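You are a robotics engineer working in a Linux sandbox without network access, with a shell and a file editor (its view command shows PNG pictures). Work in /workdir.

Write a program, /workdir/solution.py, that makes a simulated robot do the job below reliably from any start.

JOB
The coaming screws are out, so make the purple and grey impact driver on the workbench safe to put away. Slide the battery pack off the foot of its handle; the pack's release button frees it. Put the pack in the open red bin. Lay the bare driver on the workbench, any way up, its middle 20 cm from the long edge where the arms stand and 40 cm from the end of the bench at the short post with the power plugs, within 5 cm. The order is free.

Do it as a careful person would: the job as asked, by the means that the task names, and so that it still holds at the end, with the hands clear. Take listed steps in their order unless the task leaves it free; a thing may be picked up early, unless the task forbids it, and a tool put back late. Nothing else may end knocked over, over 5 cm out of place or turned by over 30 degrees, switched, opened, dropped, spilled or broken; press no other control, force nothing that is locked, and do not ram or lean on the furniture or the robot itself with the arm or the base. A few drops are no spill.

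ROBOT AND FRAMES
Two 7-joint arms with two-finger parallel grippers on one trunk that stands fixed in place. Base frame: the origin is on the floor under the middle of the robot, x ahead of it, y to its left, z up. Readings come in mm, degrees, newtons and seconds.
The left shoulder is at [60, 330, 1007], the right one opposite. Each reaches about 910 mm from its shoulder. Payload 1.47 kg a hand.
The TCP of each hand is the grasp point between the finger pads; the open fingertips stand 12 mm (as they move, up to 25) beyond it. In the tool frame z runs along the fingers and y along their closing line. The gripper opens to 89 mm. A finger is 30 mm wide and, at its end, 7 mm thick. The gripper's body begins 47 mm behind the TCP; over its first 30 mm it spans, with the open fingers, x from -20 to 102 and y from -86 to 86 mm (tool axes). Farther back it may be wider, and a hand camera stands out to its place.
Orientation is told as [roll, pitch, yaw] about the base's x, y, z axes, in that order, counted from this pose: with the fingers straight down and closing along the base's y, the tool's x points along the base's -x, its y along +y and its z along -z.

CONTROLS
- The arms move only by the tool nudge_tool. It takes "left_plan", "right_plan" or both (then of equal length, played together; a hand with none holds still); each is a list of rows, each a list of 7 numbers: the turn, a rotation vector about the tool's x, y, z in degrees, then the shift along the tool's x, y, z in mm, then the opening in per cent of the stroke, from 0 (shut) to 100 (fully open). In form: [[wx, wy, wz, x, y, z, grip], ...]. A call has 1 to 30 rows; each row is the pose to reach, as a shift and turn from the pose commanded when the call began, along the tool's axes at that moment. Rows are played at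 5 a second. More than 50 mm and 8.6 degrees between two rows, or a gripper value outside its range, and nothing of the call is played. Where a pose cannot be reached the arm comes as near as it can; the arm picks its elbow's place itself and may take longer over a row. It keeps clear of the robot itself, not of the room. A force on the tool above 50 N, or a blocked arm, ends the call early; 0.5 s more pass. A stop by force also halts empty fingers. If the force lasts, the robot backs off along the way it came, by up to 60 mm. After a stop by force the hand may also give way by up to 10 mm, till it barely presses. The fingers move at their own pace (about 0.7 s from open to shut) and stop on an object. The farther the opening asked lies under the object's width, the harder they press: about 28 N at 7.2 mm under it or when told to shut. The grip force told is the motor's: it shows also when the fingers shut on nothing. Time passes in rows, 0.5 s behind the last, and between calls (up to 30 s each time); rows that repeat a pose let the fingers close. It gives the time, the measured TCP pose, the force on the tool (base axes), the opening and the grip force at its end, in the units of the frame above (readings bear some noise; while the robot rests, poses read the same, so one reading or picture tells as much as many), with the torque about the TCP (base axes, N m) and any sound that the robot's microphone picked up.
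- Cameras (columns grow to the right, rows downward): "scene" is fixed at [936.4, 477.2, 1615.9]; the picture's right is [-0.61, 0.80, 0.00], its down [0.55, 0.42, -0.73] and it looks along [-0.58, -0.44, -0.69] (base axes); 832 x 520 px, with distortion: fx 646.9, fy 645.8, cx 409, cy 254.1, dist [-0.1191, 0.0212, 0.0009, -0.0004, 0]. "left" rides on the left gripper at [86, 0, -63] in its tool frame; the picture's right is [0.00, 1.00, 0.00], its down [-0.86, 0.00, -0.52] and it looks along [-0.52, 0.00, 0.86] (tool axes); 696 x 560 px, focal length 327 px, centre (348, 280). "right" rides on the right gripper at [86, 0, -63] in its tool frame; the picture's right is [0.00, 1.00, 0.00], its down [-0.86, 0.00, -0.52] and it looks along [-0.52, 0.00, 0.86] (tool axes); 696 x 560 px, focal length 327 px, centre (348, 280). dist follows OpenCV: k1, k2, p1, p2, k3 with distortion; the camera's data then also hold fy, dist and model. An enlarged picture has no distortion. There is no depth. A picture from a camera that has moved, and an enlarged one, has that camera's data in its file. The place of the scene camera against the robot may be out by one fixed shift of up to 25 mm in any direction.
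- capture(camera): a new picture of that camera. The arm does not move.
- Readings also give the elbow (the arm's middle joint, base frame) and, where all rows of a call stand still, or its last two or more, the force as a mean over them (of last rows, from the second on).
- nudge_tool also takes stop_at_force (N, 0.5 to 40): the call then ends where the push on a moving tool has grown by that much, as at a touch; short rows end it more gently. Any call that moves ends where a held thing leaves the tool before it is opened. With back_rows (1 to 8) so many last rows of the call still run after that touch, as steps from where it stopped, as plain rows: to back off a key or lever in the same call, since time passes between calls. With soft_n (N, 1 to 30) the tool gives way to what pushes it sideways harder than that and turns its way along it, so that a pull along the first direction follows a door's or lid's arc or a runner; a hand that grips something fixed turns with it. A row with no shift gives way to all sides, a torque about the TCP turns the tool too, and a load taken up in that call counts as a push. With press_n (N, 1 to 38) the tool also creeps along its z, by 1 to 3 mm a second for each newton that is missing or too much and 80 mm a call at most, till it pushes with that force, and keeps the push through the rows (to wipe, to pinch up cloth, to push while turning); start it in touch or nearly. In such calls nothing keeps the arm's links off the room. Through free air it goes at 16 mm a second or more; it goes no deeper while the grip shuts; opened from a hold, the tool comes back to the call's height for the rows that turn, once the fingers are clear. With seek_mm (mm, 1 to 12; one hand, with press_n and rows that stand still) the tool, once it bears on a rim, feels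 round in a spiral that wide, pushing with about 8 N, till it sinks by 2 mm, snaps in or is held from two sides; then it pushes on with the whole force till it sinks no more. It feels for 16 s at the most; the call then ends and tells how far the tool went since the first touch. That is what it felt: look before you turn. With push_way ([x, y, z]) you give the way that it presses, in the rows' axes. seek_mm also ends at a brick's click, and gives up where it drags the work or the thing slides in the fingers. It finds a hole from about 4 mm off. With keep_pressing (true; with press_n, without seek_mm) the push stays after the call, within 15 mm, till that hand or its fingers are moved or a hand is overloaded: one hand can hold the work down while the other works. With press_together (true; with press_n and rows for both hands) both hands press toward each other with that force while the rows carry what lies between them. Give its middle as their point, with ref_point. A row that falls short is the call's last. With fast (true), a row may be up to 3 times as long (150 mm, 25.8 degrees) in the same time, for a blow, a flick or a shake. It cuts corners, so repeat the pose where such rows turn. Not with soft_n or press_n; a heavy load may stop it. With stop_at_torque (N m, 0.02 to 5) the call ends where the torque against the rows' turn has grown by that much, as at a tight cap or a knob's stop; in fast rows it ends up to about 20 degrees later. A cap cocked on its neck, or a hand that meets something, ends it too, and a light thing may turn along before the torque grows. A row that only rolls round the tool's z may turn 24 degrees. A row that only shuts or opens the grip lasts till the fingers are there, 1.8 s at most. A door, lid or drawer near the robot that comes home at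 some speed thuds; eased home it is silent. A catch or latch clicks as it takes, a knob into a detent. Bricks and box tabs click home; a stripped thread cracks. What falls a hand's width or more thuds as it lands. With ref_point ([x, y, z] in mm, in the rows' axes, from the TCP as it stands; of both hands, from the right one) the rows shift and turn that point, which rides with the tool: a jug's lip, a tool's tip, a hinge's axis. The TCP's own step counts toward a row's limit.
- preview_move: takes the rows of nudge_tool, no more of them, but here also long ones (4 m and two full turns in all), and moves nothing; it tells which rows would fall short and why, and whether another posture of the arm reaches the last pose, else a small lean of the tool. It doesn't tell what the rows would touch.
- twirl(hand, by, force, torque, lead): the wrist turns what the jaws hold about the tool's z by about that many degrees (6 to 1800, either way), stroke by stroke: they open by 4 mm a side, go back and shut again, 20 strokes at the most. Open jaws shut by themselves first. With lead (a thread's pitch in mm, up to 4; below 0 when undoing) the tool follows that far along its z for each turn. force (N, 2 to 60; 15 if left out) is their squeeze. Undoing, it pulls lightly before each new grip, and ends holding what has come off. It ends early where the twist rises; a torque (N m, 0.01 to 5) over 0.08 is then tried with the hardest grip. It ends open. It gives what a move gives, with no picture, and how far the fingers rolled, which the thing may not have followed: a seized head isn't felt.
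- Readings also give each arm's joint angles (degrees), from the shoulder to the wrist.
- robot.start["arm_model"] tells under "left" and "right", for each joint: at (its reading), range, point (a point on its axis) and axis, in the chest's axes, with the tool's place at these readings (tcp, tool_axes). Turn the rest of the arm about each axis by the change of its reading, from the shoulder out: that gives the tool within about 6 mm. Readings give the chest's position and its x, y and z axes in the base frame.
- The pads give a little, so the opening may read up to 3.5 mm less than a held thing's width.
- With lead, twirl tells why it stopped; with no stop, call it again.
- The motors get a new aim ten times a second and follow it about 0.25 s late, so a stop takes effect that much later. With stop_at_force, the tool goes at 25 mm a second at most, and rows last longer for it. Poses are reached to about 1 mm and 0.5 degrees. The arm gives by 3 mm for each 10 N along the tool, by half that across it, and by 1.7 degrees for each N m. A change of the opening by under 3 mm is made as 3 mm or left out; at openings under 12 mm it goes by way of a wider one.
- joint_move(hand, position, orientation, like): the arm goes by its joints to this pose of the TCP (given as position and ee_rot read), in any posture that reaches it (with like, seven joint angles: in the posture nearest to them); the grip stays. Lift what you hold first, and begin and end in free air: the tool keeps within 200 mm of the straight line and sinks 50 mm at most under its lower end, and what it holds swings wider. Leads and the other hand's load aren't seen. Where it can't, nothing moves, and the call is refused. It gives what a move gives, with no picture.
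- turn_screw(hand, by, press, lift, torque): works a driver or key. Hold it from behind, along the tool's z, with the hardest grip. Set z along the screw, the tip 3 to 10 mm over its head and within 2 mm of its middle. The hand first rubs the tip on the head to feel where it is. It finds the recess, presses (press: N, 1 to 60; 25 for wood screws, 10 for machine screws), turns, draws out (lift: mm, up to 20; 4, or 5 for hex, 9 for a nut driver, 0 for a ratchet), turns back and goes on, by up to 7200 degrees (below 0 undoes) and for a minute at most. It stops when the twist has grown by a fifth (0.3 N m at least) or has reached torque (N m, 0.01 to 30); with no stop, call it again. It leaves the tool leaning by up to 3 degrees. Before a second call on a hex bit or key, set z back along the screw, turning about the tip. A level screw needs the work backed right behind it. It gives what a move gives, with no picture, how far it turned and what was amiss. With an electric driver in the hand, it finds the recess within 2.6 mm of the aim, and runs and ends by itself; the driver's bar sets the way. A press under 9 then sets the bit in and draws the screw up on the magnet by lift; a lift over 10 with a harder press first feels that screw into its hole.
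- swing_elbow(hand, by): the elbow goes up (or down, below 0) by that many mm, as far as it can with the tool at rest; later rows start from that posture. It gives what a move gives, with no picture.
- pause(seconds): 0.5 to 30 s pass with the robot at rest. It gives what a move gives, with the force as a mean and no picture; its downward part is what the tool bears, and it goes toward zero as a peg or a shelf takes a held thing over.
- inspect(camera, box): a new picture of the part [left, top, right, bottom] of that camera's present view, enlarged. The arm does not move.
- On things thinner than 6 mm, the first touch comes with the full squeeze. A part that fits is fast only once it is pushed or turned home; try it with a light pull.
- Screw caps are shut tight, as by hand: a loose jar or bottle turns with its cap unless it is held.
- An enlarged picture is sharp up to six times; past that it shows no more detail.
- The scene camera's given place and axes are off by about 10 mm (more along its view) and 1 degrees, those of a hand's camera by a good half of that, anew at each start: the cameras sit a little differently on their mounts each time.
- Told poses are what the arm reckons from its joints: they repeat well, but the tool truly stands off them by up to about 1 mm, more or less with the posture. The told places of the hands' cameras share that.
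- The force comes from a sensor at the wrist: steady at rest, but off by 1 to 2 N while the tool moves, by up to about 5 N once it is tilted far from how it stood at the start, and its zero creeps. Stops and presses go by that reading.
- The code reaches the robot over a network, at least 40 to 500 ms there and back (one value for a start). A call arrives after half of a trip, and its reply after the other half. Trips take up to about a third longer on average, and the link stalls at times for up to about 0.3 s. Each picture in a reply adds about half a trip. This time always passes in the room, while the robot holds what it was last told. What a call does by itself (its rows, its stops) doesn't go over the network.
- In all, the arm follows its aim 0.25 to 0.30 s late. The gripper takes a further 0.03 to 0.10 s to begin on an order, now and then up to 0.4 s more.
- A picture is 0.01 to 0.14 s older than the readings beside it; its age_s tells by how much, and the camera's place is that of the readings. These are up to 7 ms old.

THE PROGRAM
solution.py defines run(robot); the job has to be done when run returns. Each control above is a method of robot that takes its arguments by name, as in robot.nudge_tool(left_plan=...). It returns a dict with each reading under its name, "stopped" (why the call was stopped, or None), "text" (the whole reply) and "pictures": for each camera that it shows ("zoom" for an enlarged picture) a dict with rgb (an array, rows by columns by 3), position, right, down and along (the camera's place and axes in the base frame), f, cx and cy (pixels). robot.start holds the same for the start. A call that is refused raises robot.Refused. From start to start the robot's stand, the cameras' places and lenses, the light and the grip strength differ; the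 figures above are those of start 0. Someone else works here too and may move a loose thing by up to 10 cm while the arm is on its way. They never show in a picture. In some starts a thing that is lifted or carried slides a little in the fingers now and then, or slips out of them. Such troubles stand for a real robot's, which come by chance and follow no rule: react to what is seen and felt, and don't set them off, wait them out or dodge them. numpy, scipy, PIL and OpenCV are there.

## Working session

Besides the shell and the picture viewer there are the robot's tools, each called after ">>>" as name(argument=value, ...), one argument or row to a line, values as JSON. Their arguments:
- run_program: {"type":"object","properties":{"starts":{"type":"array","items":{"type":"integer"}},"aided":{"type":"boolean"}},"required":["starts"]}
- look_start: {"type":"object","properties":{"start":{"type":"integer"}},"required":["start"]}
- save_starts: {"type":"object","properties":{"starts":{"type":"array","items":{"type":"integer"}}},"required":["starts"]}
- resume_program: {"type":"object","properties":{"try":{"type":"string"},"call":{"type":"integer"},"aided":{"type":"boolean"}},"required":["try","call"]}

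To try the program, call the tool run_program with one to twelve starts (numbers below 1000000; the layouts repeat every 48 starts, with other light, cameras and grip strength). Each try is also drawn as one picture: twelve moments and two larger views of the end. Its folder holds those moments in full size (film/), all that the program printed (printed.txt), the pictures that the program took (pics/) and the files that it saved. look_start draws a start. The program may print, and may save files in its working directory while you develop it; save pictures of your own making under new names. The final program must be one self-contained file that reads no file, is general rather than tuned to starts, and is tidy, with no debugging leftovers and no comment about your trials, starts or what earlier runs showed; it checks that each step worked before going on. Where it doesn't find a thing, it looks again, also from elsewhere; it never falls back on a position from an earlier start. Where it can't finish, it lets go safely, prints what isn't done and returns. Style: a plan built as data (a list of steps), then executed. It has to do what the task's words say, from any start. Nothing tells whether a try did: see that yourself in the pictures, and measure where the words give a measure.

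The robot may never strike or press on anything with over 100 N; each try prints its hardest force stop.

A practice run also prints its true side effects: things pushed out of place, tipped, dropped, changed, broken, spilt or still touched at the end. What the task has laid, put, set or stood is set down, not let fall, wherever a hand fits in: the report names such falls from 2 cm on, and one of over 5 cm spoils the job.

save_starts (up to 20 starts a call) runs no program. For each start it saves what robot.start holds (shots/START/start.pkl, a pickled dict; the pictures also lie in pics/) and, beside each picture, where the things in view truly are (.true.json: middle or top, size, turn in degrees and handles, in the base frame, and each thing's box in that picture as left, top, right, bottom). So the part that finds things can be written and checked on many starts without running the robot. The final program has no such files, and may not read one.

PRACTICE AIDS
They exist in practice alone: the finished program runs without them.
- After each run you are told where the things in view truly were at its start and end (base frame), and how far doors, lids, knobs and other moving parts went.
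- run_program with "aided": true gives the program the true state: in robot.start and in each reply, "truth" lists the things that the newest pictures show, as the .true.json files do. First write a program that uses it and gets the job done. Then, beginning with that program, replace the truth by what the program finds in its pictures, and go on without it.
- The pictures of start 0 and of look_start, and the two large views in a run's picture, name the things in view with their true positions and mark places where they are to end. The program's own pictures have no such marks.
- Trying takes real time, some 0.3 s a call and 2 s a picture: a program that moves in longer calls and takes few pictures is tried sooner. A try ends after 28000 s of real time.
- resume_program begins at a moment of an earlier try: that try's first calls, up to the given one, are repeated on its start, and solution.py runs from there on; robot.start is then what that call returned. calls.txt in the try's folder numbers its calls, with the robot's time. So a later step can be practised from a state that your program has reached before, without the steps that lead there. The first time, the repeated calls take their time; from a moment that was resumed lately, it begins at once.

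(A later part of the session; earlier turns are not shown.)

View /workdir/dev/m.png

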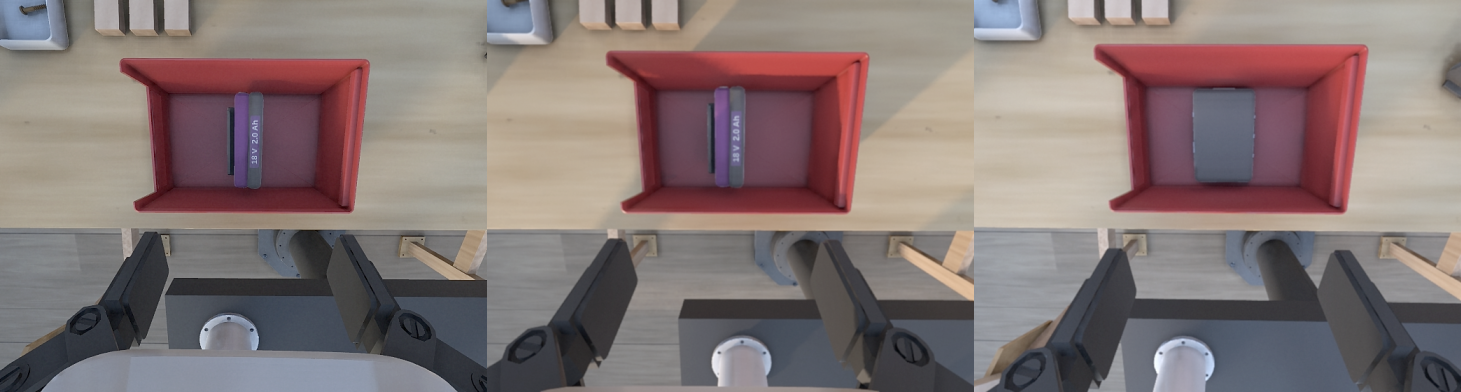

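```bash
cd /workdir && cat src/a_motion.py src/b_vision.py
```

```text
"""Takes the battery pack off the impact driver, puts it in the red bin and lays the driver at its place.

The pack only slides while its button is held, and the button lies on the face that leads. So the left
fingertips prop the pack's back, while the edge of one right fingertip holds the button in and rocks onto
the nose of the driver's foot, which moves the pack along its rails and past the latch.

Lengths are in mm, angles in degrees, forces in N.
"""
import contextlib
import itertools
import math
from collections import namedtuple

import cv2
import numpy as np
from scipy.spatial import ConvexHull
from scipy.spatial.transform import Rotation

UP = np.array([0.0, 0.0, 1.0])
STILL = np.zeros(3)
FINGERS_DOWN = np.diag([-1.0, 1.0, -1.0])
STROKE = 89.0


class Trouble(Exception):
    """A step did not have the effect that it should have."""


def require(condition, trouble):
    if not condition:
        raise Trouble(trouble)


# ---------------------------------------------------------------- geometry

def unit(vector):
    return np.asarray(vector, float) / np.linalg.norm(vector)


def level(vector):
    """The horizontal part of a vector."""
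    return vector - UP * vector[2]


def turn(rotvec):
    return Rotation.from_rotvec(rotvec, degrees=True).as_matrix()


def heading(degrees):
    return turn(UP * degrees)[:, 0]


def tool_axes(camera_side, lean=STILL):
    """Fingers down, the camera toward camera_side, the wrist off the vertical by lean per unit of height."""
    z = -unit(UP + lean)
    y = unit(np.cross(z, camera_side))
    return np.column_stack([np.cross(y, z), y, z])


class Pose:
    def __init__(self, position, axes):
        self.position, self.axes = np.asarray(position, float), np.asarray(axes, float)

    def __call__(self, *local):
        """The base-frame place of a point, or of a list of points, given in this frame."""
        return self.position + np.squeeze(np.array(local, float)) @ self.axes.T

    def local(self, point):
        return (point - self.position) @ self.axes

    def shifted(self, by):
        return Pose(self.position + by, self.axes)

    def direction(self, axis):
        """The horizontal direction of one of the axes."""
        return unit(level(self.axes[:, axis]))

    def near(self, other, distance, angle):
        twist = Rotation.from_matrix(self.axes.T @ other.axes).magnitude()
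        return np.linalg.norm(self.position - other.position) <= distance and math.degrees(twist) <= angle

    def carried(self, start, end):
        """Where this frame gets to if it rides on a frame that goes from start to end."""
        return Pose(end(start.local(self.position)), end.axes @ start.axes.T @ self.axes)


# ---------------------------------------------------------------- seeing

COLOURS = ("purple", "red", "dark", "grey")
EDGE_DIRECTIONS = 12


def ramp(values, low, high):
    return np.clip((values - low) / (high - low), 0, 1).astype(np.float32)


class View:
    """A hand camera's picture, with maps of its colours and edges."""

    def __init__(self, picture, origin):
        self.origin = np.array(origin, float)
        self.axes = np.array([picture["right"], picture["down"], picture["along"]], float)
        self.focal = picture["f"]
        self.centre = np.array([picture["cx"], picture["cy"]]) - 0.5
        rgb = cv2.GaussianBlur(np.asarray(picture["rgb"], np.float32), (0, 0), 0.8)
        self.height, self.width = rgb.shape[:2]
        red, green, blue = np.moveaxis(rgb, 2, 0)
        total = red + green + blue + 30
        purple = ramp((np.minimum(red, blue) - green - 0.5 * np.maximum(red - blue, 0)) / total, 0.02, 0.07)
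        reddish = ramp((red - np.maximum(green, blue)) / total, 0.07, 0.14)
        dark = 1 - ramp(total / np.percentile(total, 70), 0.45, 0.8)
        yellow = (red + green - 2 * blue) / total
        grey = np.maximum(dark, ramp(np.percentile(yellow, 70) - yellow, 0.03, 0.09)) * (1 - purple) * (1 - reddish)
        self.colours = np.stack([purple, reddish, dark, grey])
        self.log_rgb = np.log(rgb + 12)
        self.open = np.ones(total.shape, np.uint8)
        self.edge_maps = {}

    def project(self, points):
        local = (points - self.origin) @ self.axes.T
        return self.centre + self.focal * local[..., :2] / np.maximum(local[..., 2:], 1.0)

    def on_level(self, pixels, height):
        """Where the rays through these pixels meet a horizontal plane."""
        rays = ((pixels - self.centre) / self.focal) @ self.axes[:2] + self.axes[2]
        return self.origin + rays * (height - self.origin[2]) / np.minimum(rays[..., 2:], -1e-3)

    def edges(self, blur):
        """For each direction, how clearly the picture changes along it and not across it."""
        if blur not in self.edge_maps:
            smooth = cv2.GaussianBlur(self.log_rgb, (0, 0), 0.5 + 0.25 * blur)
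            dx, dy = (cv2.Sobel(smooth, cv2.CV_32F, i, 1 - i) * (0.12 + 0.03 * blur) for i in (1, 0))
            xx, yy, xy = (dx * dx).sum(2), (dy * dy).sum(2), (dx * dy).sum(2)
            size = np.sqrt(xx + yy) + 1e-6
            weight = size / (size + 0.08)
            maps = []
            for angle in np.arange(EDGE_DIRECTIONS) * 2 * math.pi / EDGE_DIRECTIONS:
                match = ((xx - yy) * math.cos(angle) + 2 * xy * math.sin(angle)) / size ** 2
                maps.append(cv2.GaussianBlur(weight * np.maximum(match, 0) ** 2, (0, 0), blur))
            self.edge_maps[blur] = np.stack(maps)
        return self.edge_maps[blur]

    def sample(self, maps, layers, pixels):
        """Interpolated values of the given layers at the pixels; 0 outside the picture."""
        x, y = np.moveaxis(pixels, -1, 0)
        inside = (x >= 0) & (x <= self.width - 1) & (y >= 0) & (y <= self.height - 1)
        stacked = maps.reshape(-1, self.width)
        return inside * cv2.remap(stacked, x.astype(np.float32), (y + layers * self.height).astype(np.float32),
                                  cv2.INTER_LINEAR)

    def shows(self, pixels):
        x, y = np.moveaxis(np.round(np.clip(pixels, -1, (self.width, self.height))).astype(int), -1, 0)
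        return np.pad(self.open, (0, 1))[y, x] > 0

    def wood_step(self, lines, inward):
        """For each line of points, how much lighter and warmer it is on its inward side than on the other."""
        wood = cv2.GaussianBlur(self.log_rgb @ np.float32([1, 1, -1]), (0, 0), 2)
        inside, outside = self.project(lines + 5 * inward), self.project(lines - 5 * inward)
        step = np.clip(self.sample(wood, 0, inside) - self.sample(wood, 0, outside), -0.6, 0.6)
        return (step * self.shows(inside) * self.shows(outside)).mean(1)

    def cover(self, points):
        """Leaves the part of the picture that these points enclose out of all matching."""
        cv2.fillConvexPoly(self.open, cv2.convexHull(np.round(self.project(points)).astype(np.int32)), 0)

    def patches(self, colour, least):
        """Pixel lists of the connected areas of a colour, largest first."""
        mask = (self.colours[COLOURS.index(colour)] > 0.5).astype(np.uint8) * self.open
        count, labels, stats, _ = cv2.connectedComponentsWithStats(mask)
        order = sorted(range(1, count), key=lambda i: -stats[i, cv2.CC_STAT_AREA])
        return [np.argwhere(labels == i)[:, ::-1] for i in order if stats[i, cv2.CC_STAT_AREA] >= least]


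class Shape:
    """A rigid thing as convex parts, each a (colour, corner points) pair."""

    def __init__(self, *parts):
        self.parts = [(colour, np.array(corners, float)) for colour, corners in parts]
        self.faces = [ConvexHull(corners).equations for _, corners in self.parts]

    def hidden(self, eye, points):
        """Which of the points lie behind or inside a part, seen from eye (all in the thing's frame)."""
        rays = points - eye
        result = np.zeros(len(points), bool)
        for faces in self.faces:
            slope = rays @ faces[:, :3].T
            depth = -(faces[:, :3] @ eye + faces[:, 3] + 0.3) / np.where(abs(slope) < 1e-9, 1e-9, slope)
            enter = np.where(slope < 0, depth, 0).max(1)
            result |= enter < np.minimum(np.where(slope >= 0, depth, np.inf).min(1), 1)
        return result

    def marks(self, pose, view, spacing):
        """Points that the view should show: on the parts' outlines, and on their coloured faces.

        Each of the two sets comes with the layers of the edge or colour maps that its points belong in."""
        eye = pose.local(view.origin)
        rim, skin = [], [np.empty((0, 4))]
        for (colour, corners), faces in zip(self.parts, self.faces):
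            pixels = view.project(pose(corners))
            ring = cv2.convexHull(pixels.astype(np.float32), returnPoints=False)[:, 0]
            along = np.roll(pixels[ring], -1, 0) - pixels[ring]
            ends = np.append(0, np.cumsum(np.linalg.norm(along, axis=1)))
            at = np.arange(spacing / 2, ends[-1], max(spacing, ends[-1] / 400))
            side = np.searchsorted(ends, at) - 1
            share = ((at - ends[side]) / np.diff(ends)[side])[:, None]
            points = corners[ring[side]] * (1 - share) + corners[np.roll(ring, -1)[side]] * share
            normals = np.arctan2(along[side, 0], -along[side, 1]) / math.pi * EDGE_DIRECTIONS
            rim.append(np.column_stack([points, np.round(normals) % EDGE_DIRECTIONS]))
            if colour in COLOURS:
                rays = points + (corners.mean(0) - points) * np.resize([0.15, 0.5], len(at))[:, None] - eye
                slope = np.minimum(rays @ faces[:, :3].T, 0)
                depth = np.where(slope < 0, -(faces[:, :3] @ eye + faces[:, 3]) / (slope - 1e-9), 0).max(1)
                skin.append(np.column_stack([eye + rays * depth[:, None], np.full(len(at), COLOURS.index(colour))]))
        result = []
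        for marks in (np.vstack(rim), np.vstack(skin)):
            marks = marks[~self.hidden(eye, marks[:, :3])]
            points = pose.position + marks[:, :3] @ pose.axes.T
            shown = view.shows(view.project(points))
            result.append((points[shown], marks[shown, 3], len(points)))
        return result

    def fit(self, pose, views, motions, steps, in_sight=0.3):
        """Moves the pose by the motions, each a (spin, shift) pair, till it matches the views best.

        Returns the pose and a score from 0 to 1, which suffers if less than in_sight of the thing shows."""
        grid = np.array(list(itertools.product(range(-3, 4), repeat=len(motions))), float)
        motions = np.array(motions, float)
        score = 0.0
        for step in steps:
            spins, shifts = step * grid @ motions[:, 0], step * grid @ motions[:, 1]
            totals = -1e-6 * (grid ** 2).sum(1)
            for view in views:
                step_pixels = step * view.focal / np.linalg.norm(pose.position - view.origin)
                blur = min((0.7, 1.5, 3.0, 6.0), key=lambda b: abs(b - step_pixels / 2))
                marks = self.marks(pose, view, 3 + 2 * blur)
                for (points, layers, count), maps, weight in zip(marks, (view.edges(blur), view.colours), (0.75, 0.25)):
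                    if len(points):
                        moved = points + shifts[:, None] + np.cross(np.radians(spins)[:, None], points - pose.position)
                        found = view.sample(maps, layers, view.project(moved)).sum(1)
                        totals += weight * found / max(len(points), in_sight * count) / len(views)
            best = totals.argmax()
            pose, score = Pose(pose.position + shifts[best], turn(spins[best]) @ pose.axes), totals[best]
        return pose, float(score)


def block(xs, ys, zs):
    return list(itertools.product(xs, ys, zs))


def rounded(half_x, half_y, radius):
    """Outline of a rectangle with round corners."""
    return [(sx * (half_x - radius + radius * math.cos(a)), sy * (half_y - radius + radius * math.sin(a)))
            for sx in (-1, 1) for sy in (-1, 1) for a in np.linspace(0, math.pi / 2, 4)]


def fingers(gap):
    """The ends of the open fingers, in tool axes."""
    return Shape(*[("dark", [(x, side * (gap / 2 + y), z - 8) for x, z in rounded(15, 20, 3) for y in (1.1, 7.7)])
                   for side in (-1, 1)])


def tip_reach(gap):
    """How far the fingertips stand beyond the TCP."""
    return 25 - 13 * (gap / STROKE) ** 2


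def gripper_outline(gap):
    """The parts of the gripper that hide things from its camera, in tool axes."""
    half, tip = gap / 2, tip_reach(gap)
    return [block((-20, 28), (-70, 70), (-55, -45))] + [
        block((-16, 16), (side * (half - 1), side * (half + 9)), (tip - 45, tip + 1))
        + block((-16, 16), (side * (half + 5), side * (half + 45)), (-50, tip - 48)) for side in (-1, 1)]
```

```bash
cd /workdir && cat src/c_things.py src/d_cell.py
```

```text
def slab(half_u, half_w, radius, low, high, chamfer=0.0):
    """A plate with round corners across the driver's upright axis."""
    levels = ((low, chamfer), (low + chamfer, 0), (high - chamfer, 0), (high, chamfer))
    return [(u, v, w) for v, inset in levels for u, w in rounded(half_u - inset, half_w - inset, radius)]


def oval(u, v, half_u, half_w):
    return [(u + half_u * math.cos(a), v, half_w * math.sin(a)) for a in np.arange(16) * math.pi / 8]


def barrel(*sections):
    """A round part on the bit's axis; each section is (place along the axis, radius)."""
    return [(u, 162 + r * math.cos(a), r * math.sin(a)) for u, r in sections for a in np.arange(20) * math.pi / 10]


# The driver's frame has its origin in the middle of the fitted pack, u along the bit and v up the handle.
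PACK_PARTS = (
    ("grey", slab(55.7, 37.5, 4.5, -21.5, -5, 2.3)),
    ("purple", slab(55.7, 37.5, 4.5, -5, 11.3, 2.3)),
    ("grey", block((-41, 40), (11.3, 20), (-24, 24))),
    ("light", block((55.7, 59.5), (-2.5, 8.5), (-16, 16))),
)
BODY_PARTS = (
    ("grey", block((-37.5, 36), (13.7, 22.4), (-34.4, 34.4))),
    ("grey", slab(51, 34.3, 19.5, 22.4, 29.4) + oval(-6.6, 38, 40.6, 27) + oval(-20, 48.4, 24.5, 17)),
    ("grey", oval(-25.3, 48.4, 22, 16.5) + oval(-20.3, 97, 22.3, 21.6) + oval(-12, 134, 18.2, 19.5)),
    ("grey", block((9, 19), (103.5, 126), (-4, 4))),
    ("light", block((-13.5, -2.3), (125, 132), (0, 28))),
    ("grey", barrel((-59, 25.7), (-45.7, 29))),
    ("purple", barrel((-45.7, 29), (0, 29))),
    ("light", barrel((0, 29), (20.4, 24), (26, 12.4))),
    ("grey", barrel((26, 9.4), (45.5, 9.4))),
    ("light", barrel((45.5, 3.2), (84, 3.2), (129, 1.5))),
)
BIN_PARTS = (
    ("red", block((-117, 115), (-72, 72), (0, 3))),
    ("red", block((-117, 117), (-75, -72), (0, 125))),
    ("red", block((-117, 117), (72, 75), (0, 125))),
    ("red", block((-117, -105), (-72, 72), (0, 125))),
    ("red", block((114, 117), (-72, 72), (0, 65))),
)

ON_THE_BENCH = [(STILL, (1, 0, 0)), (STILL, (0, 1, 0)), (0.7 * UP, STILL)]
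FINE_STEPS = (2, 1, 0.4)


def by_score(match):
    return match[1]


class Thing:
    """Something loose on the bench: its shape, its telling colour and the ways in which it can rest."""

    def __init__(self, name, parts, colour, mark, rests, least_score):
        self.name, self.shape, self.colour = name, Shape(*parts), colour
        self.mark, self.least_score = np.array(mark, float), least_score
        self.rests = [(turn(spin), height) for spin, height in rests]

    def follow(self, pose, view, motions=ON_THE_BENCH):
        """The best match close to the given pose, as (pose, score)."""
        return max((self.shape.fit(pose, [view], motions, first + FINE_STEPS) for first in ((), (5,))), key=by_score)

    def search(self, view, top, around=None):
        """The best match on a surface of height top, as (pose, score); look-alikes far from around don't count."""
        rough = []
        for patch in view.patches(self.colour, 60)[:4]:
            for (axes, height), yaw in itertools.product(self.rests, range(0, 360, 20)):
                axes = turn(UP * yaw) @ axes
                mark = axes @ self.mark
                place = view.on_level(patch, top + height + mark[2]).mean(0) - mark
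                within_reach = 200 < place[0] < 950 and abs(place[1]) < 750
                if within_reach and (around is None or np.linalg.norm(level(place - around.position)) < 260):
                    rough.append(self.shape.fit(Pose(place, axes), [view], ON_THE_BENCH, (7,), in_sight=0.7))
        fine = [self.shape.fit(pose, [view], ON_THE_BENCH, (5,) + FINE_STEPS, in_sight=0.7)
                for pose, _ in sorted(rough, key=by_score)[-6:]]
        return max(fine, key=by_score, default=(None, 0.0))


ON_ITS_SIDE = ((-3, 0, 0), 38)
DRIVER = Thing("the driver", PACK_PARTS + BODY_PARTS, "purple", (-23, 162, 15), [ON_ITS_SIDE], 0.42)
BODY = Thing("the bare driver", BODY_PARTS, "purple", (-23, 162, 15), [ON_ITS_SIDE], 0.42)
PACK = Thing("the pack", PACK_PARTS, "purple", (0, 4, 0),
             [ON_ITS_SIDE, ((183, 0, 0), 38), ((90, 0, 0), 22), ((-90, 0, 0), 22)], 0.47)
BIN = Thing("the bin", BIN_PARTS, "red", (0, 0, 60), [((0, 0, 0), 0)], 0.35)


def bench_edge(views, poses, line, inward):
    """Of the poses, the one in which a line of points lies best on an edge of the bench top."""
    lines = np.array([pose(line) for pose in poses])
    steps = np.mean([view.wood_step(lines, poses[len(poses) // 2].axes @ inward) for view in views], 0)
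    require(steps.max() > 0.07, "the bench's edges are not to be seen")
    return poses[steps.argmax()]


def bench_corner(views, top):
    """The bench's frame: its origin is the corner at the plug end, and y runs along the arms' edge."""
    poses = [Pose((x, -330, top), turn(UP * yaw)) for x in range(270, 560, 2) for yaw in np.arange(-8, 8.1, 0.5)]
    edge = bench_edge(views, poses, [(0, y, 0) for y in range(-160, 160, 8)], (1, 0, 0))
    poses = [Pose(edge(0, y, 0), edge.axes) for y in range(-560, -80, 2)]
    return bench_edge(views, poses, [(x, 0, 0) for x in range(20, 220, 5)], (0, 1, 0))


# ---------------------------------------------------------------- the robot

NOMINAL_BENCH_HEIGHT = 800.0
TRAVEL_HEIGHT = 215.0
EASY_REACH = 620.0


class Hand:
    def __init__(self, cell, side):
        self.cell, self.side = cell, side
        self.outward = 1.0 if side == "left" else -1.0
        self.shoulder = np.array([60.0, 330.0 * self.outward, 1007.0])
        self.opening = self.gap
        self.camera_mount = None
        self.taken_from = None

    def reading(self, name):
        return np.array(self.cell.readings[f"{self.side}_{name}"], float)

    @property
    def pose(self):
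        axes = Rotation.from_euler("xyz", self.reading("ee_rot"), degrees=True).as_matrix() @ FINGERS_DOWN
        return Pose(self.reading("position"), axes)

    @property
    def force(self):
        return self.reading("wrist_force")

    @property
    def gap(self):
        return float(self.reading("finger_gap"))

    @property
    def holding(self):
        return self.opening == 0 and self.gap > 15

    def tilt_and_yaw(self, axes):
        """Splits tool axes into a tilt and a yaw that lies within this wrist's range."""
        normal = np.cross(-UP, axes[:, 2])
        size = np.linalg.norm(normal)
        tilt = normal / max(size, 1e-9) * math.degrees(math.atan2(size, -axes[2, 2]))
        flat = turn(-tilt) @ axes @ FINGERS_DOWN
        lowest = 160 * self.outward - 180
        return tilt, lowest + (math.degrees(math.atan2(flat[1, 0], flat[0, 0])) - lowest) % 360

    def rows(self, start, path):
        grip = min(100.0, 100 * self.opening / STROKE)
        return [[*Rotation.from_matrix(start.axes.T @ pose.axes).as_rotvec(degrees=True).tolist(),
                 *start.local(pose.position).tolist(), grip] for pose in path]

    def move(self, goal, step=35.0, twist=8.0, rest=1, **options):
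        """Goes straight to the goal, step mm and twist degrees a row at most. Returns why it stopped, if it did."""
        start = self.pose
        (tilt, yaw), (end_tilt, end_yaw) = self.tilt_and_yaw(start.axes), self.tilt_and_yaw(goal.axes)
        way, angle = goal.position - start.position, math.hypot(*(end_tilt - tilt), end_yaw - yaw)
        count = max(1, math.ceil(max(np.linalg.norm(way) / step, angle / twist)))
        path = [Pose(start.position + way * share,
                     turn(tilt + (end_tilt - tilt) * share) @ turn(UP * (yaw + (end_yaw - yaw) * share)) @ FINGERS_DOWN)
                for share in np.minimum(np.arange(1, count + rest + 1) / count, 1)]
        for first in range(0, len(path), 30):
            part = path[first:first + 30]
            stopped = self.cell.call("nudge_tool", **{self.side + "_plan": self.rows(start, part)}, **options)["stopped"]
            if stopped:
                return stopped
            start = part[-1]
        return None

    def go(self, goal, slack=10.0, **options):
        """A move that has to arrive."""
        stopped = self.move(goal, **options)
        require(not stopped, f"the {self.side} hand was stopped: {stopped}")
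        require(self.pose.near(goal, slack, slack), f"the {self.side} hand fell short")

    def set_fingers(self, opening):
        self.opening = opening
        self.move(self.pose, rest=2)

    def rise(self, step=35.0):
        missing = self.cell.top + TRAVEL_HEIGHT - self.pose.position[2]
        if missing > 50:
            self.go(self.pose.shifted(UP * (missing - 20)), slack=40, step=step, rest=0)

    def raise_elbow(self):
        """Keeps the arm upright, clear of the timbers beside the robot and of its joints' limits."""
        if abs(self.reading("joint angles")[2]) > 32:
            self.cell.call("swing_elbow", hand=self.side, by=250)

    def travel(self, goal):
        """Goes to a pose above the things on the bench."""
        if not self.pose.near(goal, 5, 2):
            self.rise()
            self.raise_elbow()
            self.go(goal, slack=40)
            self.raise_elbow()

    def lean_to_reach(self, point):
        """The lean toward the shoulder that brings a far point within reach."""
        back = level(self.shoulder - point)
        return unit(back) * np.clip((np.linalg.norm(back) - EASY_REACH) / 300, 0, 0.45)

    def look(self):
        tool = self.pose
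        picture = self.cell.call("capture", camera=self.side)["pictures"][self.side]
        view = View(picture, tool(self.camera_mount))
        for part in gripper_outline(self.gap):
            view.cover(tool(part))
        return view

    def calibrate(self):
        """Finds where the camera really sits from where the open fingers appear in its picture."""
        tool = self.pose
        picture = self.cell.call("capture", camera=self.side)["pictures"][self.side]
        view = View(picture, picture["position"])
        seen, score = fingers(self.gap).fit(tool, [view], [(STILL, axis) for axis in view.axes], (4, 2, 1, 0.5, 0.25))
        self.camera_mount = seen.local(view.origin)
        return score > 0.45

    def lookouts(self):
        """Poses from which the camera sees this hand's side of the bench, and the middle."""
        return [Pose((x, y * self.outward, self.cell.top + 320), tool_axes(heading(side * self.outward)))
                for x, y, side in ((540, 360, 50), (380, 150, 180), (420, 380, 180), (520, 60, 40))]

    def park(self):
        self.rise()
        self.opening = STROKE
        self.travel(self.lookouts()[0])


class Cell:
    """The robot, and what it knows of the bench and the things on it."""

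    def __init__(self, robot):
        self.robot, self.readings, self.sounds = robot, robot.start, []
        self.left, self.right = Hand(self, "left"), Hand(self, "right")
        self.top, self.corner = NOMINAL_BENCH_HEIGHT, None
        self.places = {}
        self.presses, self.unlatched, self.separated = 0, False, False

    def call(self, control, **arguments):
        reply = getattr(self.robot, control)(**arguments)
        if "left_position" in reply:
            self.readings = reply
        self.sounds += [line for line in reply["text"].splitlines() if line.startswith("heard")]
        return reply

    def heard(self, sound):
        return any(sound in line for line in self.sounds)

    def spot(self, thing, view):
        """The thing's pose on the bench if the view shows it, else None."""
        last = self.places.get(thing)
        pose, score = thing.search(view, self.top, last)
        if last:
            close_by = thing.follow(last, view)
            if close_by[1] > 0.9 * score:
                pose, score = close_by
        if score < thing.least_score:
            return None
        self.places[thing] = pose
        return pose

    def find(self, thing, hand):
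        """Looks for the thing from where the hand is, then from elsewhere."""
        for lookout in [None] + hand.lookouts():
            if lookout:
                hand.travel(lookout)
            pose = self.spot(thing, hand.look())
            if pose:
                return pose
        raise Trouble(f"{thing.name} is not to be seen")

    def hover(self, thing, hand, aim, back=170):
        """Brings the hand to just short of the tool pose aim(thing's pose), looking again till the thing stays put."""
        pose = self.places.get(thing) or self.find(thing, hand)
        for _ in range(4):
            tool = aim(pose)
            hand.travel(tool.shifted(-back * tool.axes[:, 2]))
            pose = self.find(thing, hand)
            if aim(pose).near(tool, 25, 12):
                return pose
        raise Trouble(f"{thing.name} does not stay put")

    def confirm(self, thing, hand):
        """A close look that the thing still lies where the hand was aimed at."""
        pose, score = thing.follow(self.places[thing], hand.look())
        require(score > thing.least_score and pose.near(self.places[thing], 7, 3), f"{thing.name} has moved")
        return pose

    def grasp(self, thing, hand, aim, widths):
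        """Takes hold of the thing, with the tool at aim(thing's pose); returns that pose of the thing."""
        pose = self.hover(thing, hand, aim)
        tool = aim(pose)
        hand.go(tool.shifted(-72 * tool.axes[:, 2]), rest=2)
        self.confirm(thing, hand)
        hand.go(tool, slack=5, step=5, stop_at_force=8)
        hand.taken_from = hand.pose
        hand.set_fingers(0)
        require(widths[0] < hand.gap < widths[1], f"the fingers did not close on {thing.name}")
        return pose

    def let_go(self, hand):
        """Opens the fingers a little, rises clear and opens them fully."""
        hand.set_fingers(min(STROKE, hand.gap + 22))
        hand.move(hand.pose.shifted(-50 * hand.pose.axes[:, 2]), step=15, rest=0)
        hand.opening = STROKE
        hand.rise()

    def clear_hands(self):
        """Sets down what is held where it was taken from, and brings both hands up and aside."""
        for hand in (self.right, self.left):
            if hand.holding:
                lift = UP * max(0.0, hand.pose.position[2] - hand.taken_from.position[2])
                hand.move(hand.taken_from.shifted(lift), step=15, stop_at_force=15)
                hand.move(hand.taken_from.shifted(-4 * UP), step=5, stop_at_force=14)
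            if hand.pose.position[2] < self.top + 130:
                self.let_go(hand)
        for hand in (self.right, self.left):
            hand.park()
```

```bash
cd /workdir && cat src/e_steps.py dev/tail.py dev/sh.py dev/lg.sh dev/mk.sh; ls runs | tail -20
```

```text
# ---------------------------------------------------------------- the steps

FROM_LONG_EDGE, FROM_PLUG_END = 200.0, 400.0
DRIVER_MIDDLE = (-4.6, 101.8, 0)
WORK_HEADING = -120.0
LIFT = 12.0
BUTTON_EDGE = (61.5, 9.5, 0)
PACK_BACK = (-57, 3, 2)
PRESS = 41.0
BIN_FLOOR, BIN_RIM = 3.0, 125.0


def survey(cell):
    """Calibrates the hand cameras, finds the bench's corner at the plug end and feels the height of its top."""
    for hand in (cell.left, cell.right):
        for lookout in [hand.pose] + hand.lookouts():
            hand.travel(lookout)
            if hand.calibrate():
                break
        else:
            raise Trouble(f"the {hand.side} camera does not show its fingers")
    hand, views = cell.right, []
    for x, y, side in ((520, -260, 65), (460, -350, 40)):
        hand.travel(Pose((x, y, cell.top + 370), tool_axes(heading(side))))
        views.append(hand.look())
    corner = bench_corner(views, cell.top)
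    cell.note("bench", views, corner, 0)
    above = Pose(corner(110, 330, tip_reach(STROKE) + 40), hand.pose.axes)
    hand.go(above)
    require(hand.move(above.shifted(-80 * UP), step=2.5, stop_at_force=4), "the bench top was not felt")
    touched = hand.pose.position[2] - tip_reach(STROKE)
    require(abs(touched - cell.top) < 25, "something lies where the bench top was to be felt")
    cell.top, cell.corner = touched, corner
    hand.travel(hand.lookouts()[1])


def bench_known(cell):
    return cell.corner is not None


def handle_grasp(hand):
    """Aims across the handle, between the foot and the trigger, with the camera over the head."""
    def aim(driver):
        v = driver.direction(1)
        point = driver(-20, 77, 0)
        lean = hand.lean_to_reach(point)
        return Pose(point, tool_axes(turn(-4.5 * UP) @ v, lean - v * max(0.0, lean @ v - 0.05)))
    return aim


def look_at_driver(cell, thing):
    return cell.hover(thing, cell.right, handle_grasp(cell.right))


def carry_driver(cell, thing, goal):
    """Takes the driver by its handle and carries it just over the bench to the pose goal(its pose)."""
    hand = cell.right
    pose = cell.grasp(thing, hand, handle_grasp(hand), (36, 54))
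    start = hand.pose
    end = start.carried(pose, goal(pose))
    hand.go(start.shifted(UP * (LIFT + 3)), step=6)
    hand.go(Pose(end.position + UP * LIFT, start.axes), step=18, rest=0)
    hand.go(end.shifted(UP * LIFT), twist=6)
    require(hand.holding, f"{thing.name} has left the fingers")
    hand.move(end.shifted(-4 * UP), step=3, stop_at_force=16)
    cell.let_go(hand)
    cell.places[thing] = goal(pose)


def work_place(cell):
    """Where the left hand can get at the pack's back, clear of the bin, and the right hand at its button."""
    bin_side = min(cell.places[BIN](corners)[:, 1].min() for _, corners in BIN_PARTS)
    y = min(-125.0, bin_side - 265)
    x = max(485.0, cell.corner(90, y - cell.corner.position[1], 0)[0])
    axes, height = DRIVER.rests[0]
    return Pose((x, y, cell.top + height), turn(UP * WORK_HEADING) @ axes)


def bring_driver(cell):
    carry_driver(cell, DRIVER, lambda _: work_place(cell))


def driver_at_work_place(cell):
    if cell.unlatched:
        return True
    cell.left.park()
    cell.find(BIN, cell.left)
    return look_at_driver(cell, DRIVER).near(work_place(cell), 25, 10)


def release_latch(cell):
    """Props the pack's back, holds its button in and rocks the same fingertip onto the nose of the foot."""
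    left, right = cell.left, cell.right
    driver = cell.places[DRIVER]
    u, v = driver.direction(0), driver.direction(1)
    prop_axes = tool_axes(-u, -0.35 * v - 0.25 * u)
    prop_spot = np.array([-15, 0, tip_reach(0)])
    finger_axes = turn(8 * UP) @ tool_axes(v, 0.7 * u)
    overlap = (8, 11, 5)[cell.presses % 3]
    finger_spot = np.array([overlap - 15, math.copysign(STROKE / 2, finger_axes[:, 1] @ u), tip_reach(STROKE)])

    def prop(back):
        return Pose(driver(PACK_BACK) - back * u - prop_axes @ prop_spot, prop_axes)

    def finger(ahead):
        return Pose(driver(BUTTON_EDGE) + ahead * u - finger_axes @ finger_spot, finger_axes)

    right.go(finger(40).shifted(110 * UP))
    right.raise_elbow()
    left.opening = 0
    left.travel(prop(18).shifted(140 * UP))
    for hand, ready in ((left, prop(18)), (right, finger(18))):
        hand.go(ready.shifted(55 * UP), rest=0)
        hand.go(ready, slack=5, step=5, rest=2, stop_at_force=8)
    driver = cell.confirm(DRIVER, right)
    left.go(prop(0), step=4)
    right.go(finger(6), step=4, rest=2)

    cell.presses += 1
    cell.sounds.clear()
    unloaded, rocked = right.force, 0
    try:
        right.move(finger(-16), step=3, rest=2)
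        for _ in range(24):
            if cell.heard("pop") or rocked > 36:
                break
            tool, push = right.pose, (right.force - unloaded) @ u
            span = tool(finger_spot) - left.pose(prop_spot) - driver(BUTTON_EDGE) + driver(PACK_BACK)
            require(span @ u > -25, "the pack is not between the fingertips")
            require(cell.heard("click") or push < 16, "the release button did not click")
            rock = 3 if push > PRESS - 8 else 0
            drift = span - u * (span @ u)
            spot = tool(finger_spot) - 0.6 * drift - u * np.clip(1.4 * (PRESS - push), -15, 18 if cell.heard("click") else 6)
            axes = turn(rock * UP) @ tool.axes
            stopped = right.move(Pose(spot - axes @ finger_spot, axes), step=3, twist=1, rest=2)
            require(cell.heard("pop") or not stopped, f"the press was stopped: {stopped}")
            rocked += rock
            cell.note("rock", rocked, right.force - unloaded, drift, span @ u)
    finally:
        push = max(0.0, (right.force - unloaded) @ u)
        shares = np.arange(1, 13) / 12
        cell.call("nudge_tool", **{
            hand.side + "_plan": hand.rows(hand.pose, [hand.pose.shifted(way * share) for share in shares])
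            for hand, way in ((left, -u * (push + 12)), (right, u * (0.7 * push + 30)))})
        cell.unlatched = cell.heard("pop")
        cell.places[BODY] = driver
    right.rise()
    left.park()


def pack_offset(cell):
    """How far the pack is from its seat on the foot."""
    body = look_at_driver(cell, BODY)
    pack, score = PACK.follow(body, cell.right.look())
    cell.places[PACK] = pack if score > PACK.least_score else cell.find(PACK, cell.right)
    cell.note("offset", np.linalg.norm(cell.places[PACK].position - body.position))
    return np.linalg.norm(cell.places[PACK].position - body.position)


def pack_unlatched(cell):
    cell.unlatched = cell.unlatched or (cell.presses > 0 and pack_offset(cell) > 10)
    return cell.unlatched


def slide_off(cell):
    """Draws the foot back along the pack's rails till the pack stands free."""
    hand = cell.right
    body = cell.grasp(BODY, hand, handle_grasp(hand), (36, 54))
    u, v = body.direction(0), body.direction(1)
    start = hand.pose
    for way in (-35 * u + 6 * v, -62 * u + 32 * v):
        hand.go(start.shifted(way + UP), slack=20, step=5, stop_at_force=15)
    cell.let_go(hand)
    cell.places[BODY] = body.shifted(way)
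    cell.unlatched = pack_offset(cell) > 8


def pack_off_foot(cell):
    cell.separated = cell.separated or pack_offset(cell) > 60
    return cell.separated


def pack_grasp(hand):
    """Aims across the top of the pack, leaning so that the camera rides high."""
    def aim(pack):
        length = pack.direction(0)
        length = length * math.copysign(1, length @ (pack.position - hand.shoulder))
        highest = pack(np.vstack([corners for _, corners in PACK_PARTS[:2]]))[:, 2].max()
        depth = 2 if abs(pack.axes[2, 1]) > 0.7 else 12
        return Pose(level(pack.position) + UP * (highest - depth), tool_axes(length, -0.34 * length))
    return aim


def over_bin(height):
    """Aims over the bin's middle, with the fingers closing along its length and the camera clear of its rim."""
    def aim(box):
        across = box.direction(1) * math.copysign(1, box.axes[0, 1])
        return Pose(box(0, 0, height), tool_axes(across, -0.34 * across))
    return aim


def stow_pack(cell):
    """Stands the pack across the bin, where the leaning hand clears the walls."""
    hand = cell.left
    cell.right.park()
    pack = cell.grasp(PACK, hand, pack_grasp(hand), (28, 82))
    held_at = hand.pose.position[2] - cell.top
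    try:
        hand.go(hand.pose.shifted(UP * (BIN_RIM + 35)), step=15)
        cell.note("weight", hand.force, hand.gap)
        box = cell.hover(BIN, hand, over_bin(held_at + BIN_RIM + 35), back=0)
        hand.go(over_bin(held_at + BIN_RIM + 20)(box), step=10)
        require(hand.holding, "the pack has left the fingers")
        floor = over_bin(held_at + BIN_FLOOR)(box)
        if not hand.move(floor.shifted(14 * UP), step=5, rest=0, stop_at_force=8):
            hand.move(floor.shifted(-8 * UP), step=2, stop_at_force=6)
        cell.note("down", hand.pose.position - floor.position, hand.force)
        require(hand.pose.near(floor, 45, 10), "the pack does not go down into the bin")
    finally:
        cell.places[PACK] = pack.shifted(level(hand.pose.position - pack.position))
    hand.set_fingers(min(STROKE, hand.gap + 22))
    hand.go(hand.pose.shifted(130 * UP), step=15)
    hand.opening = STROKE


def pack_in_bin(cell):
    """Looks down into the bin for the pack's purple band."""
    box = cell.hover(BIN, cell.left, over_bin(80), back=190)
    view = cell.left.look()
    places = [box.local(view.on_level(patch, cell.top + 45).mean(0)) for patch in view.patches("purple", 200)]
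    cell.note("purple", [(len(p), q.round()) for p, q in zip(view.patches("purple", 200), places)])
    return any(abs(along) < 110 and abs(across) < 70 for along, across, _ in places)


def way_to_place(cell, body):
    return level(cell.corner(FROM_LONG_EDGE, FROM_PLUG_END, 0) - body(DRIVER_MIDDLE))


def lay_driver(cell):
    carry_driver(cell, BODY, lambda body: body.shifted(way_to_place(cell, body)))


def driver_at_place(cell):
    return np.linalg.norm(way_to_place(cell, look_at_driver(cell, BODY))) < 18


def hands_clear(cell):
    return all(hand.pose.near(hand.lookouts()[0], 40, 40) for hand in (cell.left, cell.right))


# ---------------------------------------------------------------- the plan

Step = namedtuple("Step", "task action is_done")

PLAN = [
    Step("find the bench's edges and height", survey, bench_known),
    Step("lay the driver between the hands", bring_driver, driver_at_work_place),
    Step("free the pack with its release button", release_latch, pack_unlatched),
    Step("slide the pack off the foot", slide_off, pack_off_foot),
    Step("put the pack in the red bin", stow_pack, pack_in_bin),
    Step("lay the bare driver at its place", lay_driver, driver_at_place),
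    Step("take the hands clear", Cell.clear_hands, hands_clear),
]
ROUNDS = 8


def run(robot):
    """Works through the plan; after a setback, clears the hands and goes over it again."""
    cell = Cell(robot)
    for _ in range(ROUNDS):
        pending = list(PLAN)
        try:
            for step in PLAN:
                if not step.is_done(cell):
                    step.action(cell)
                    require(step.is_done(cell), "the check afterwards failed")
                pending.remove(step)
            print("Done: the pack is in the bin and the bare driver lies at its place.")
            return
        except (Trouble, robot.Refused) as trouble:
            print(f"Setback in the step '{pending[0].task}': {trouble}.")
        with contextlib.suppress(Trouble, robot.Refused):
            cell.clear_hands()
    print("Not done: " + "; ".join(step.task for step in pending) + ".")


# ======== dev only
import pickle
np.set_printoptions(precision=1, suppress=True, linewidth=200)
LOG = open('log.txt', 'w'); SHOTS = []; TRUTH = {}; LAST = {}
def log(*a): print(*a, file=LOG, flush=True)
def yaw_of(p): return math.degrees(math.atan2(p.axes[1, 0], p.axes[0, 0]))
def true_pose(name):
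    if name == 'the bare driver':
        t = TRUTH.get('impact driver')
        if t:
            u = heading(t['yaw']); return np.array(t['centre']) + 4.6 * u - 101.8 * np.cross(UP, u) + 6 * UP, t['yaw'], t['tilt']
    t = TRUTH.get({'the bin': 'parts bin'}.get(name, 'battery pack'))
    if t: return np.array(t['centre']), t['yaw'] + (270 if name == 'the bin' else 0), t['tilt']
_call = Cell.call
def call(self, control, **kw):
    r = _call(self, control, **kw)
    for x in r.get('truth') or []: TRUTH[x['name']] = x
    LAST['cell'] = self
    if control == 'capture':
        h = getattr(self, kw['camera']); p = dict(r['pictures'][h.side]); p['rgb'] = cv2.imencode('.png', p['rgb'])[1]
        LAST['shot'] = dict(pic=p, side=h.side, gap=h.gap, mount=h.camera_mount, tool=(h.pose.position, h.pose.axes), truth=dict(TRUTH), seen=[x['name'] for x in r.get('truth') or []], uses=[], clock=self.readings['clock'])
        SHOTS.append(LAST['shot'])
    else:
        for h in (self.left, self.right):
            if h.side + '_plan' in kw or kw.get('hand') == h.side:
                log(f"{r['clock']:.0f}", control[:5], h.side[0], h.pose.position.round(), 'yaw', round(h.tilt_and_yaw(h.pose.axes)[1]), 'F', h.force, 'g', h.gap, 'q', h.reading('joint angles').round().astype(int), 'elb', h.reading('elbow').round().astype(int), (r['stopped'] or '')[:150], *[l for l in r['text'].split('\n') if l.startswith('heard')])
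    return r
Cell.call = call
def report(kind, name, pose, score):
    t = true_pose(name); e = ''
    if pose is not None and t:
        d = pose.position - t[0]; u = heading(t[1]); e = f"err u {d @ u:.1f} v {d @ np.cross(UP, u):.1f} yaw {(yaw_of(pose) - t[1] + 180) % 360 - 180:.1f} tilt {t[2]}"
    log('   ', kind, f'#{len(SHOTS) - 1}', name, f'{score:.2f}', '' if pose is None else (pose.position.round(), round(yaw_of(pose))), e)
    if 'shot' in LAST: LAST['shot']['uses'].append((kind, name, None if pose is None else (pose.position, pose.axes), score))
def wrap(kind):
    f = getattr(Thing, kind)
    def g(self, *a, **k):
        pose, score = f(self, *a, **k); report(kind, self.name, pose, score); return pose, score
    setattr(Thing, kind, g)
wrap('follow'); wrap('search')
def note(self, what, *a):
    if what == 'bench':
        t = TRUTH.get('staging bench top'); a = (a[1].position, round(yaw_of(a[1]), 1), round(a[2], 2), t and a[1].position - np.array(t['top']) + [211, 670, 0])
    log('  *', what, *a)
Cell.note = note
_run = run
def run(robot):
    try: _run(robot)
    finally:
        pickle.dump(SHOTS, open('shots.pkl', 'wb'))
        c = LAST['cell']; print('top', round(c.top, 1), 'cams', c.left.camera_mount - [86, 0, -63], c.right.camera_mount - [86, 0, -63], 'presses', c.presses)
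exec(open('/workdir/dev/vz.py').read())
def shots(run):
    S=pickle.load(open(glob.glob(f'/workdir/runs/{run}*/shots.pkl')[0],'rb'))
    for s in S: s['pic']['rgb']=cv2.imdecode(s['pic']['rgb'],1)
    M={}
    for s in S:
        if s['side'] not in M:
            v=View(s['pic'],s['pic']['position']); po,sc=fingers(s['gap']).fit(Pose(*s['tool']),[v],[(STILL,a) for a in v.axes],(4,2,1,.5,.25)); M[s['side']]=po.local(v.origin)
        s['mount']=M[s['side']]
    return S
def sview(s):
    T=Pose(*s['tool']); v=View(s['pic'],T(s['mount']))
    for part in gripper_outline(s['gap']): v.cover(T(part))
    return v
def tpose(s,name):
    T=s['truth']
    if name=='the bare driver':
        t=T['impact driver']; u=heading(t['yaw']); p=np.array(t['centre'])+4.6*u-101.8*np.cross(UP,u); p[2]=838; return lying(p,t['yaw'])
    if name=='the bin':
        t=T['parts bin']; p=np.array(t['centre']); p[2]=800; return lying(p,t['yaw']+270,0)
    t=T['battery pack']; return lying(np.array(t['centre']),t['yaw'])
TH={t.name:t for t in (DRIVER,BODY,PACK,BIN)}
#!/bin/sh
# usage: lg.sh run pattern
for d in /workdir/runs/$1*; do echo "== $d"; sed -e 's/array//g; s/q \[[^]]*\] elb \[[^]]*\]//; s/  */ /g; s/stopped in row/STOP/; s/: the force on the tool//; s/; the commanded pose[^h]*//' $d/log.txt | grep -E "$2" | cut -c1-${3:-150}; done
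cd /workdir; cat src/[a-e]_*.py dev/tail.py > solution.py; python3 -m py_compile solution.py
009_start11
010_start11
011_start11
012_start11
013_start11
014_start11
015_start11
016_start0
017_start0
018_start0
019_start0
020_start1
021_start3
022_start3
023_start3
024_start1
025_start0
025_start2
025_start4
025_start7
```

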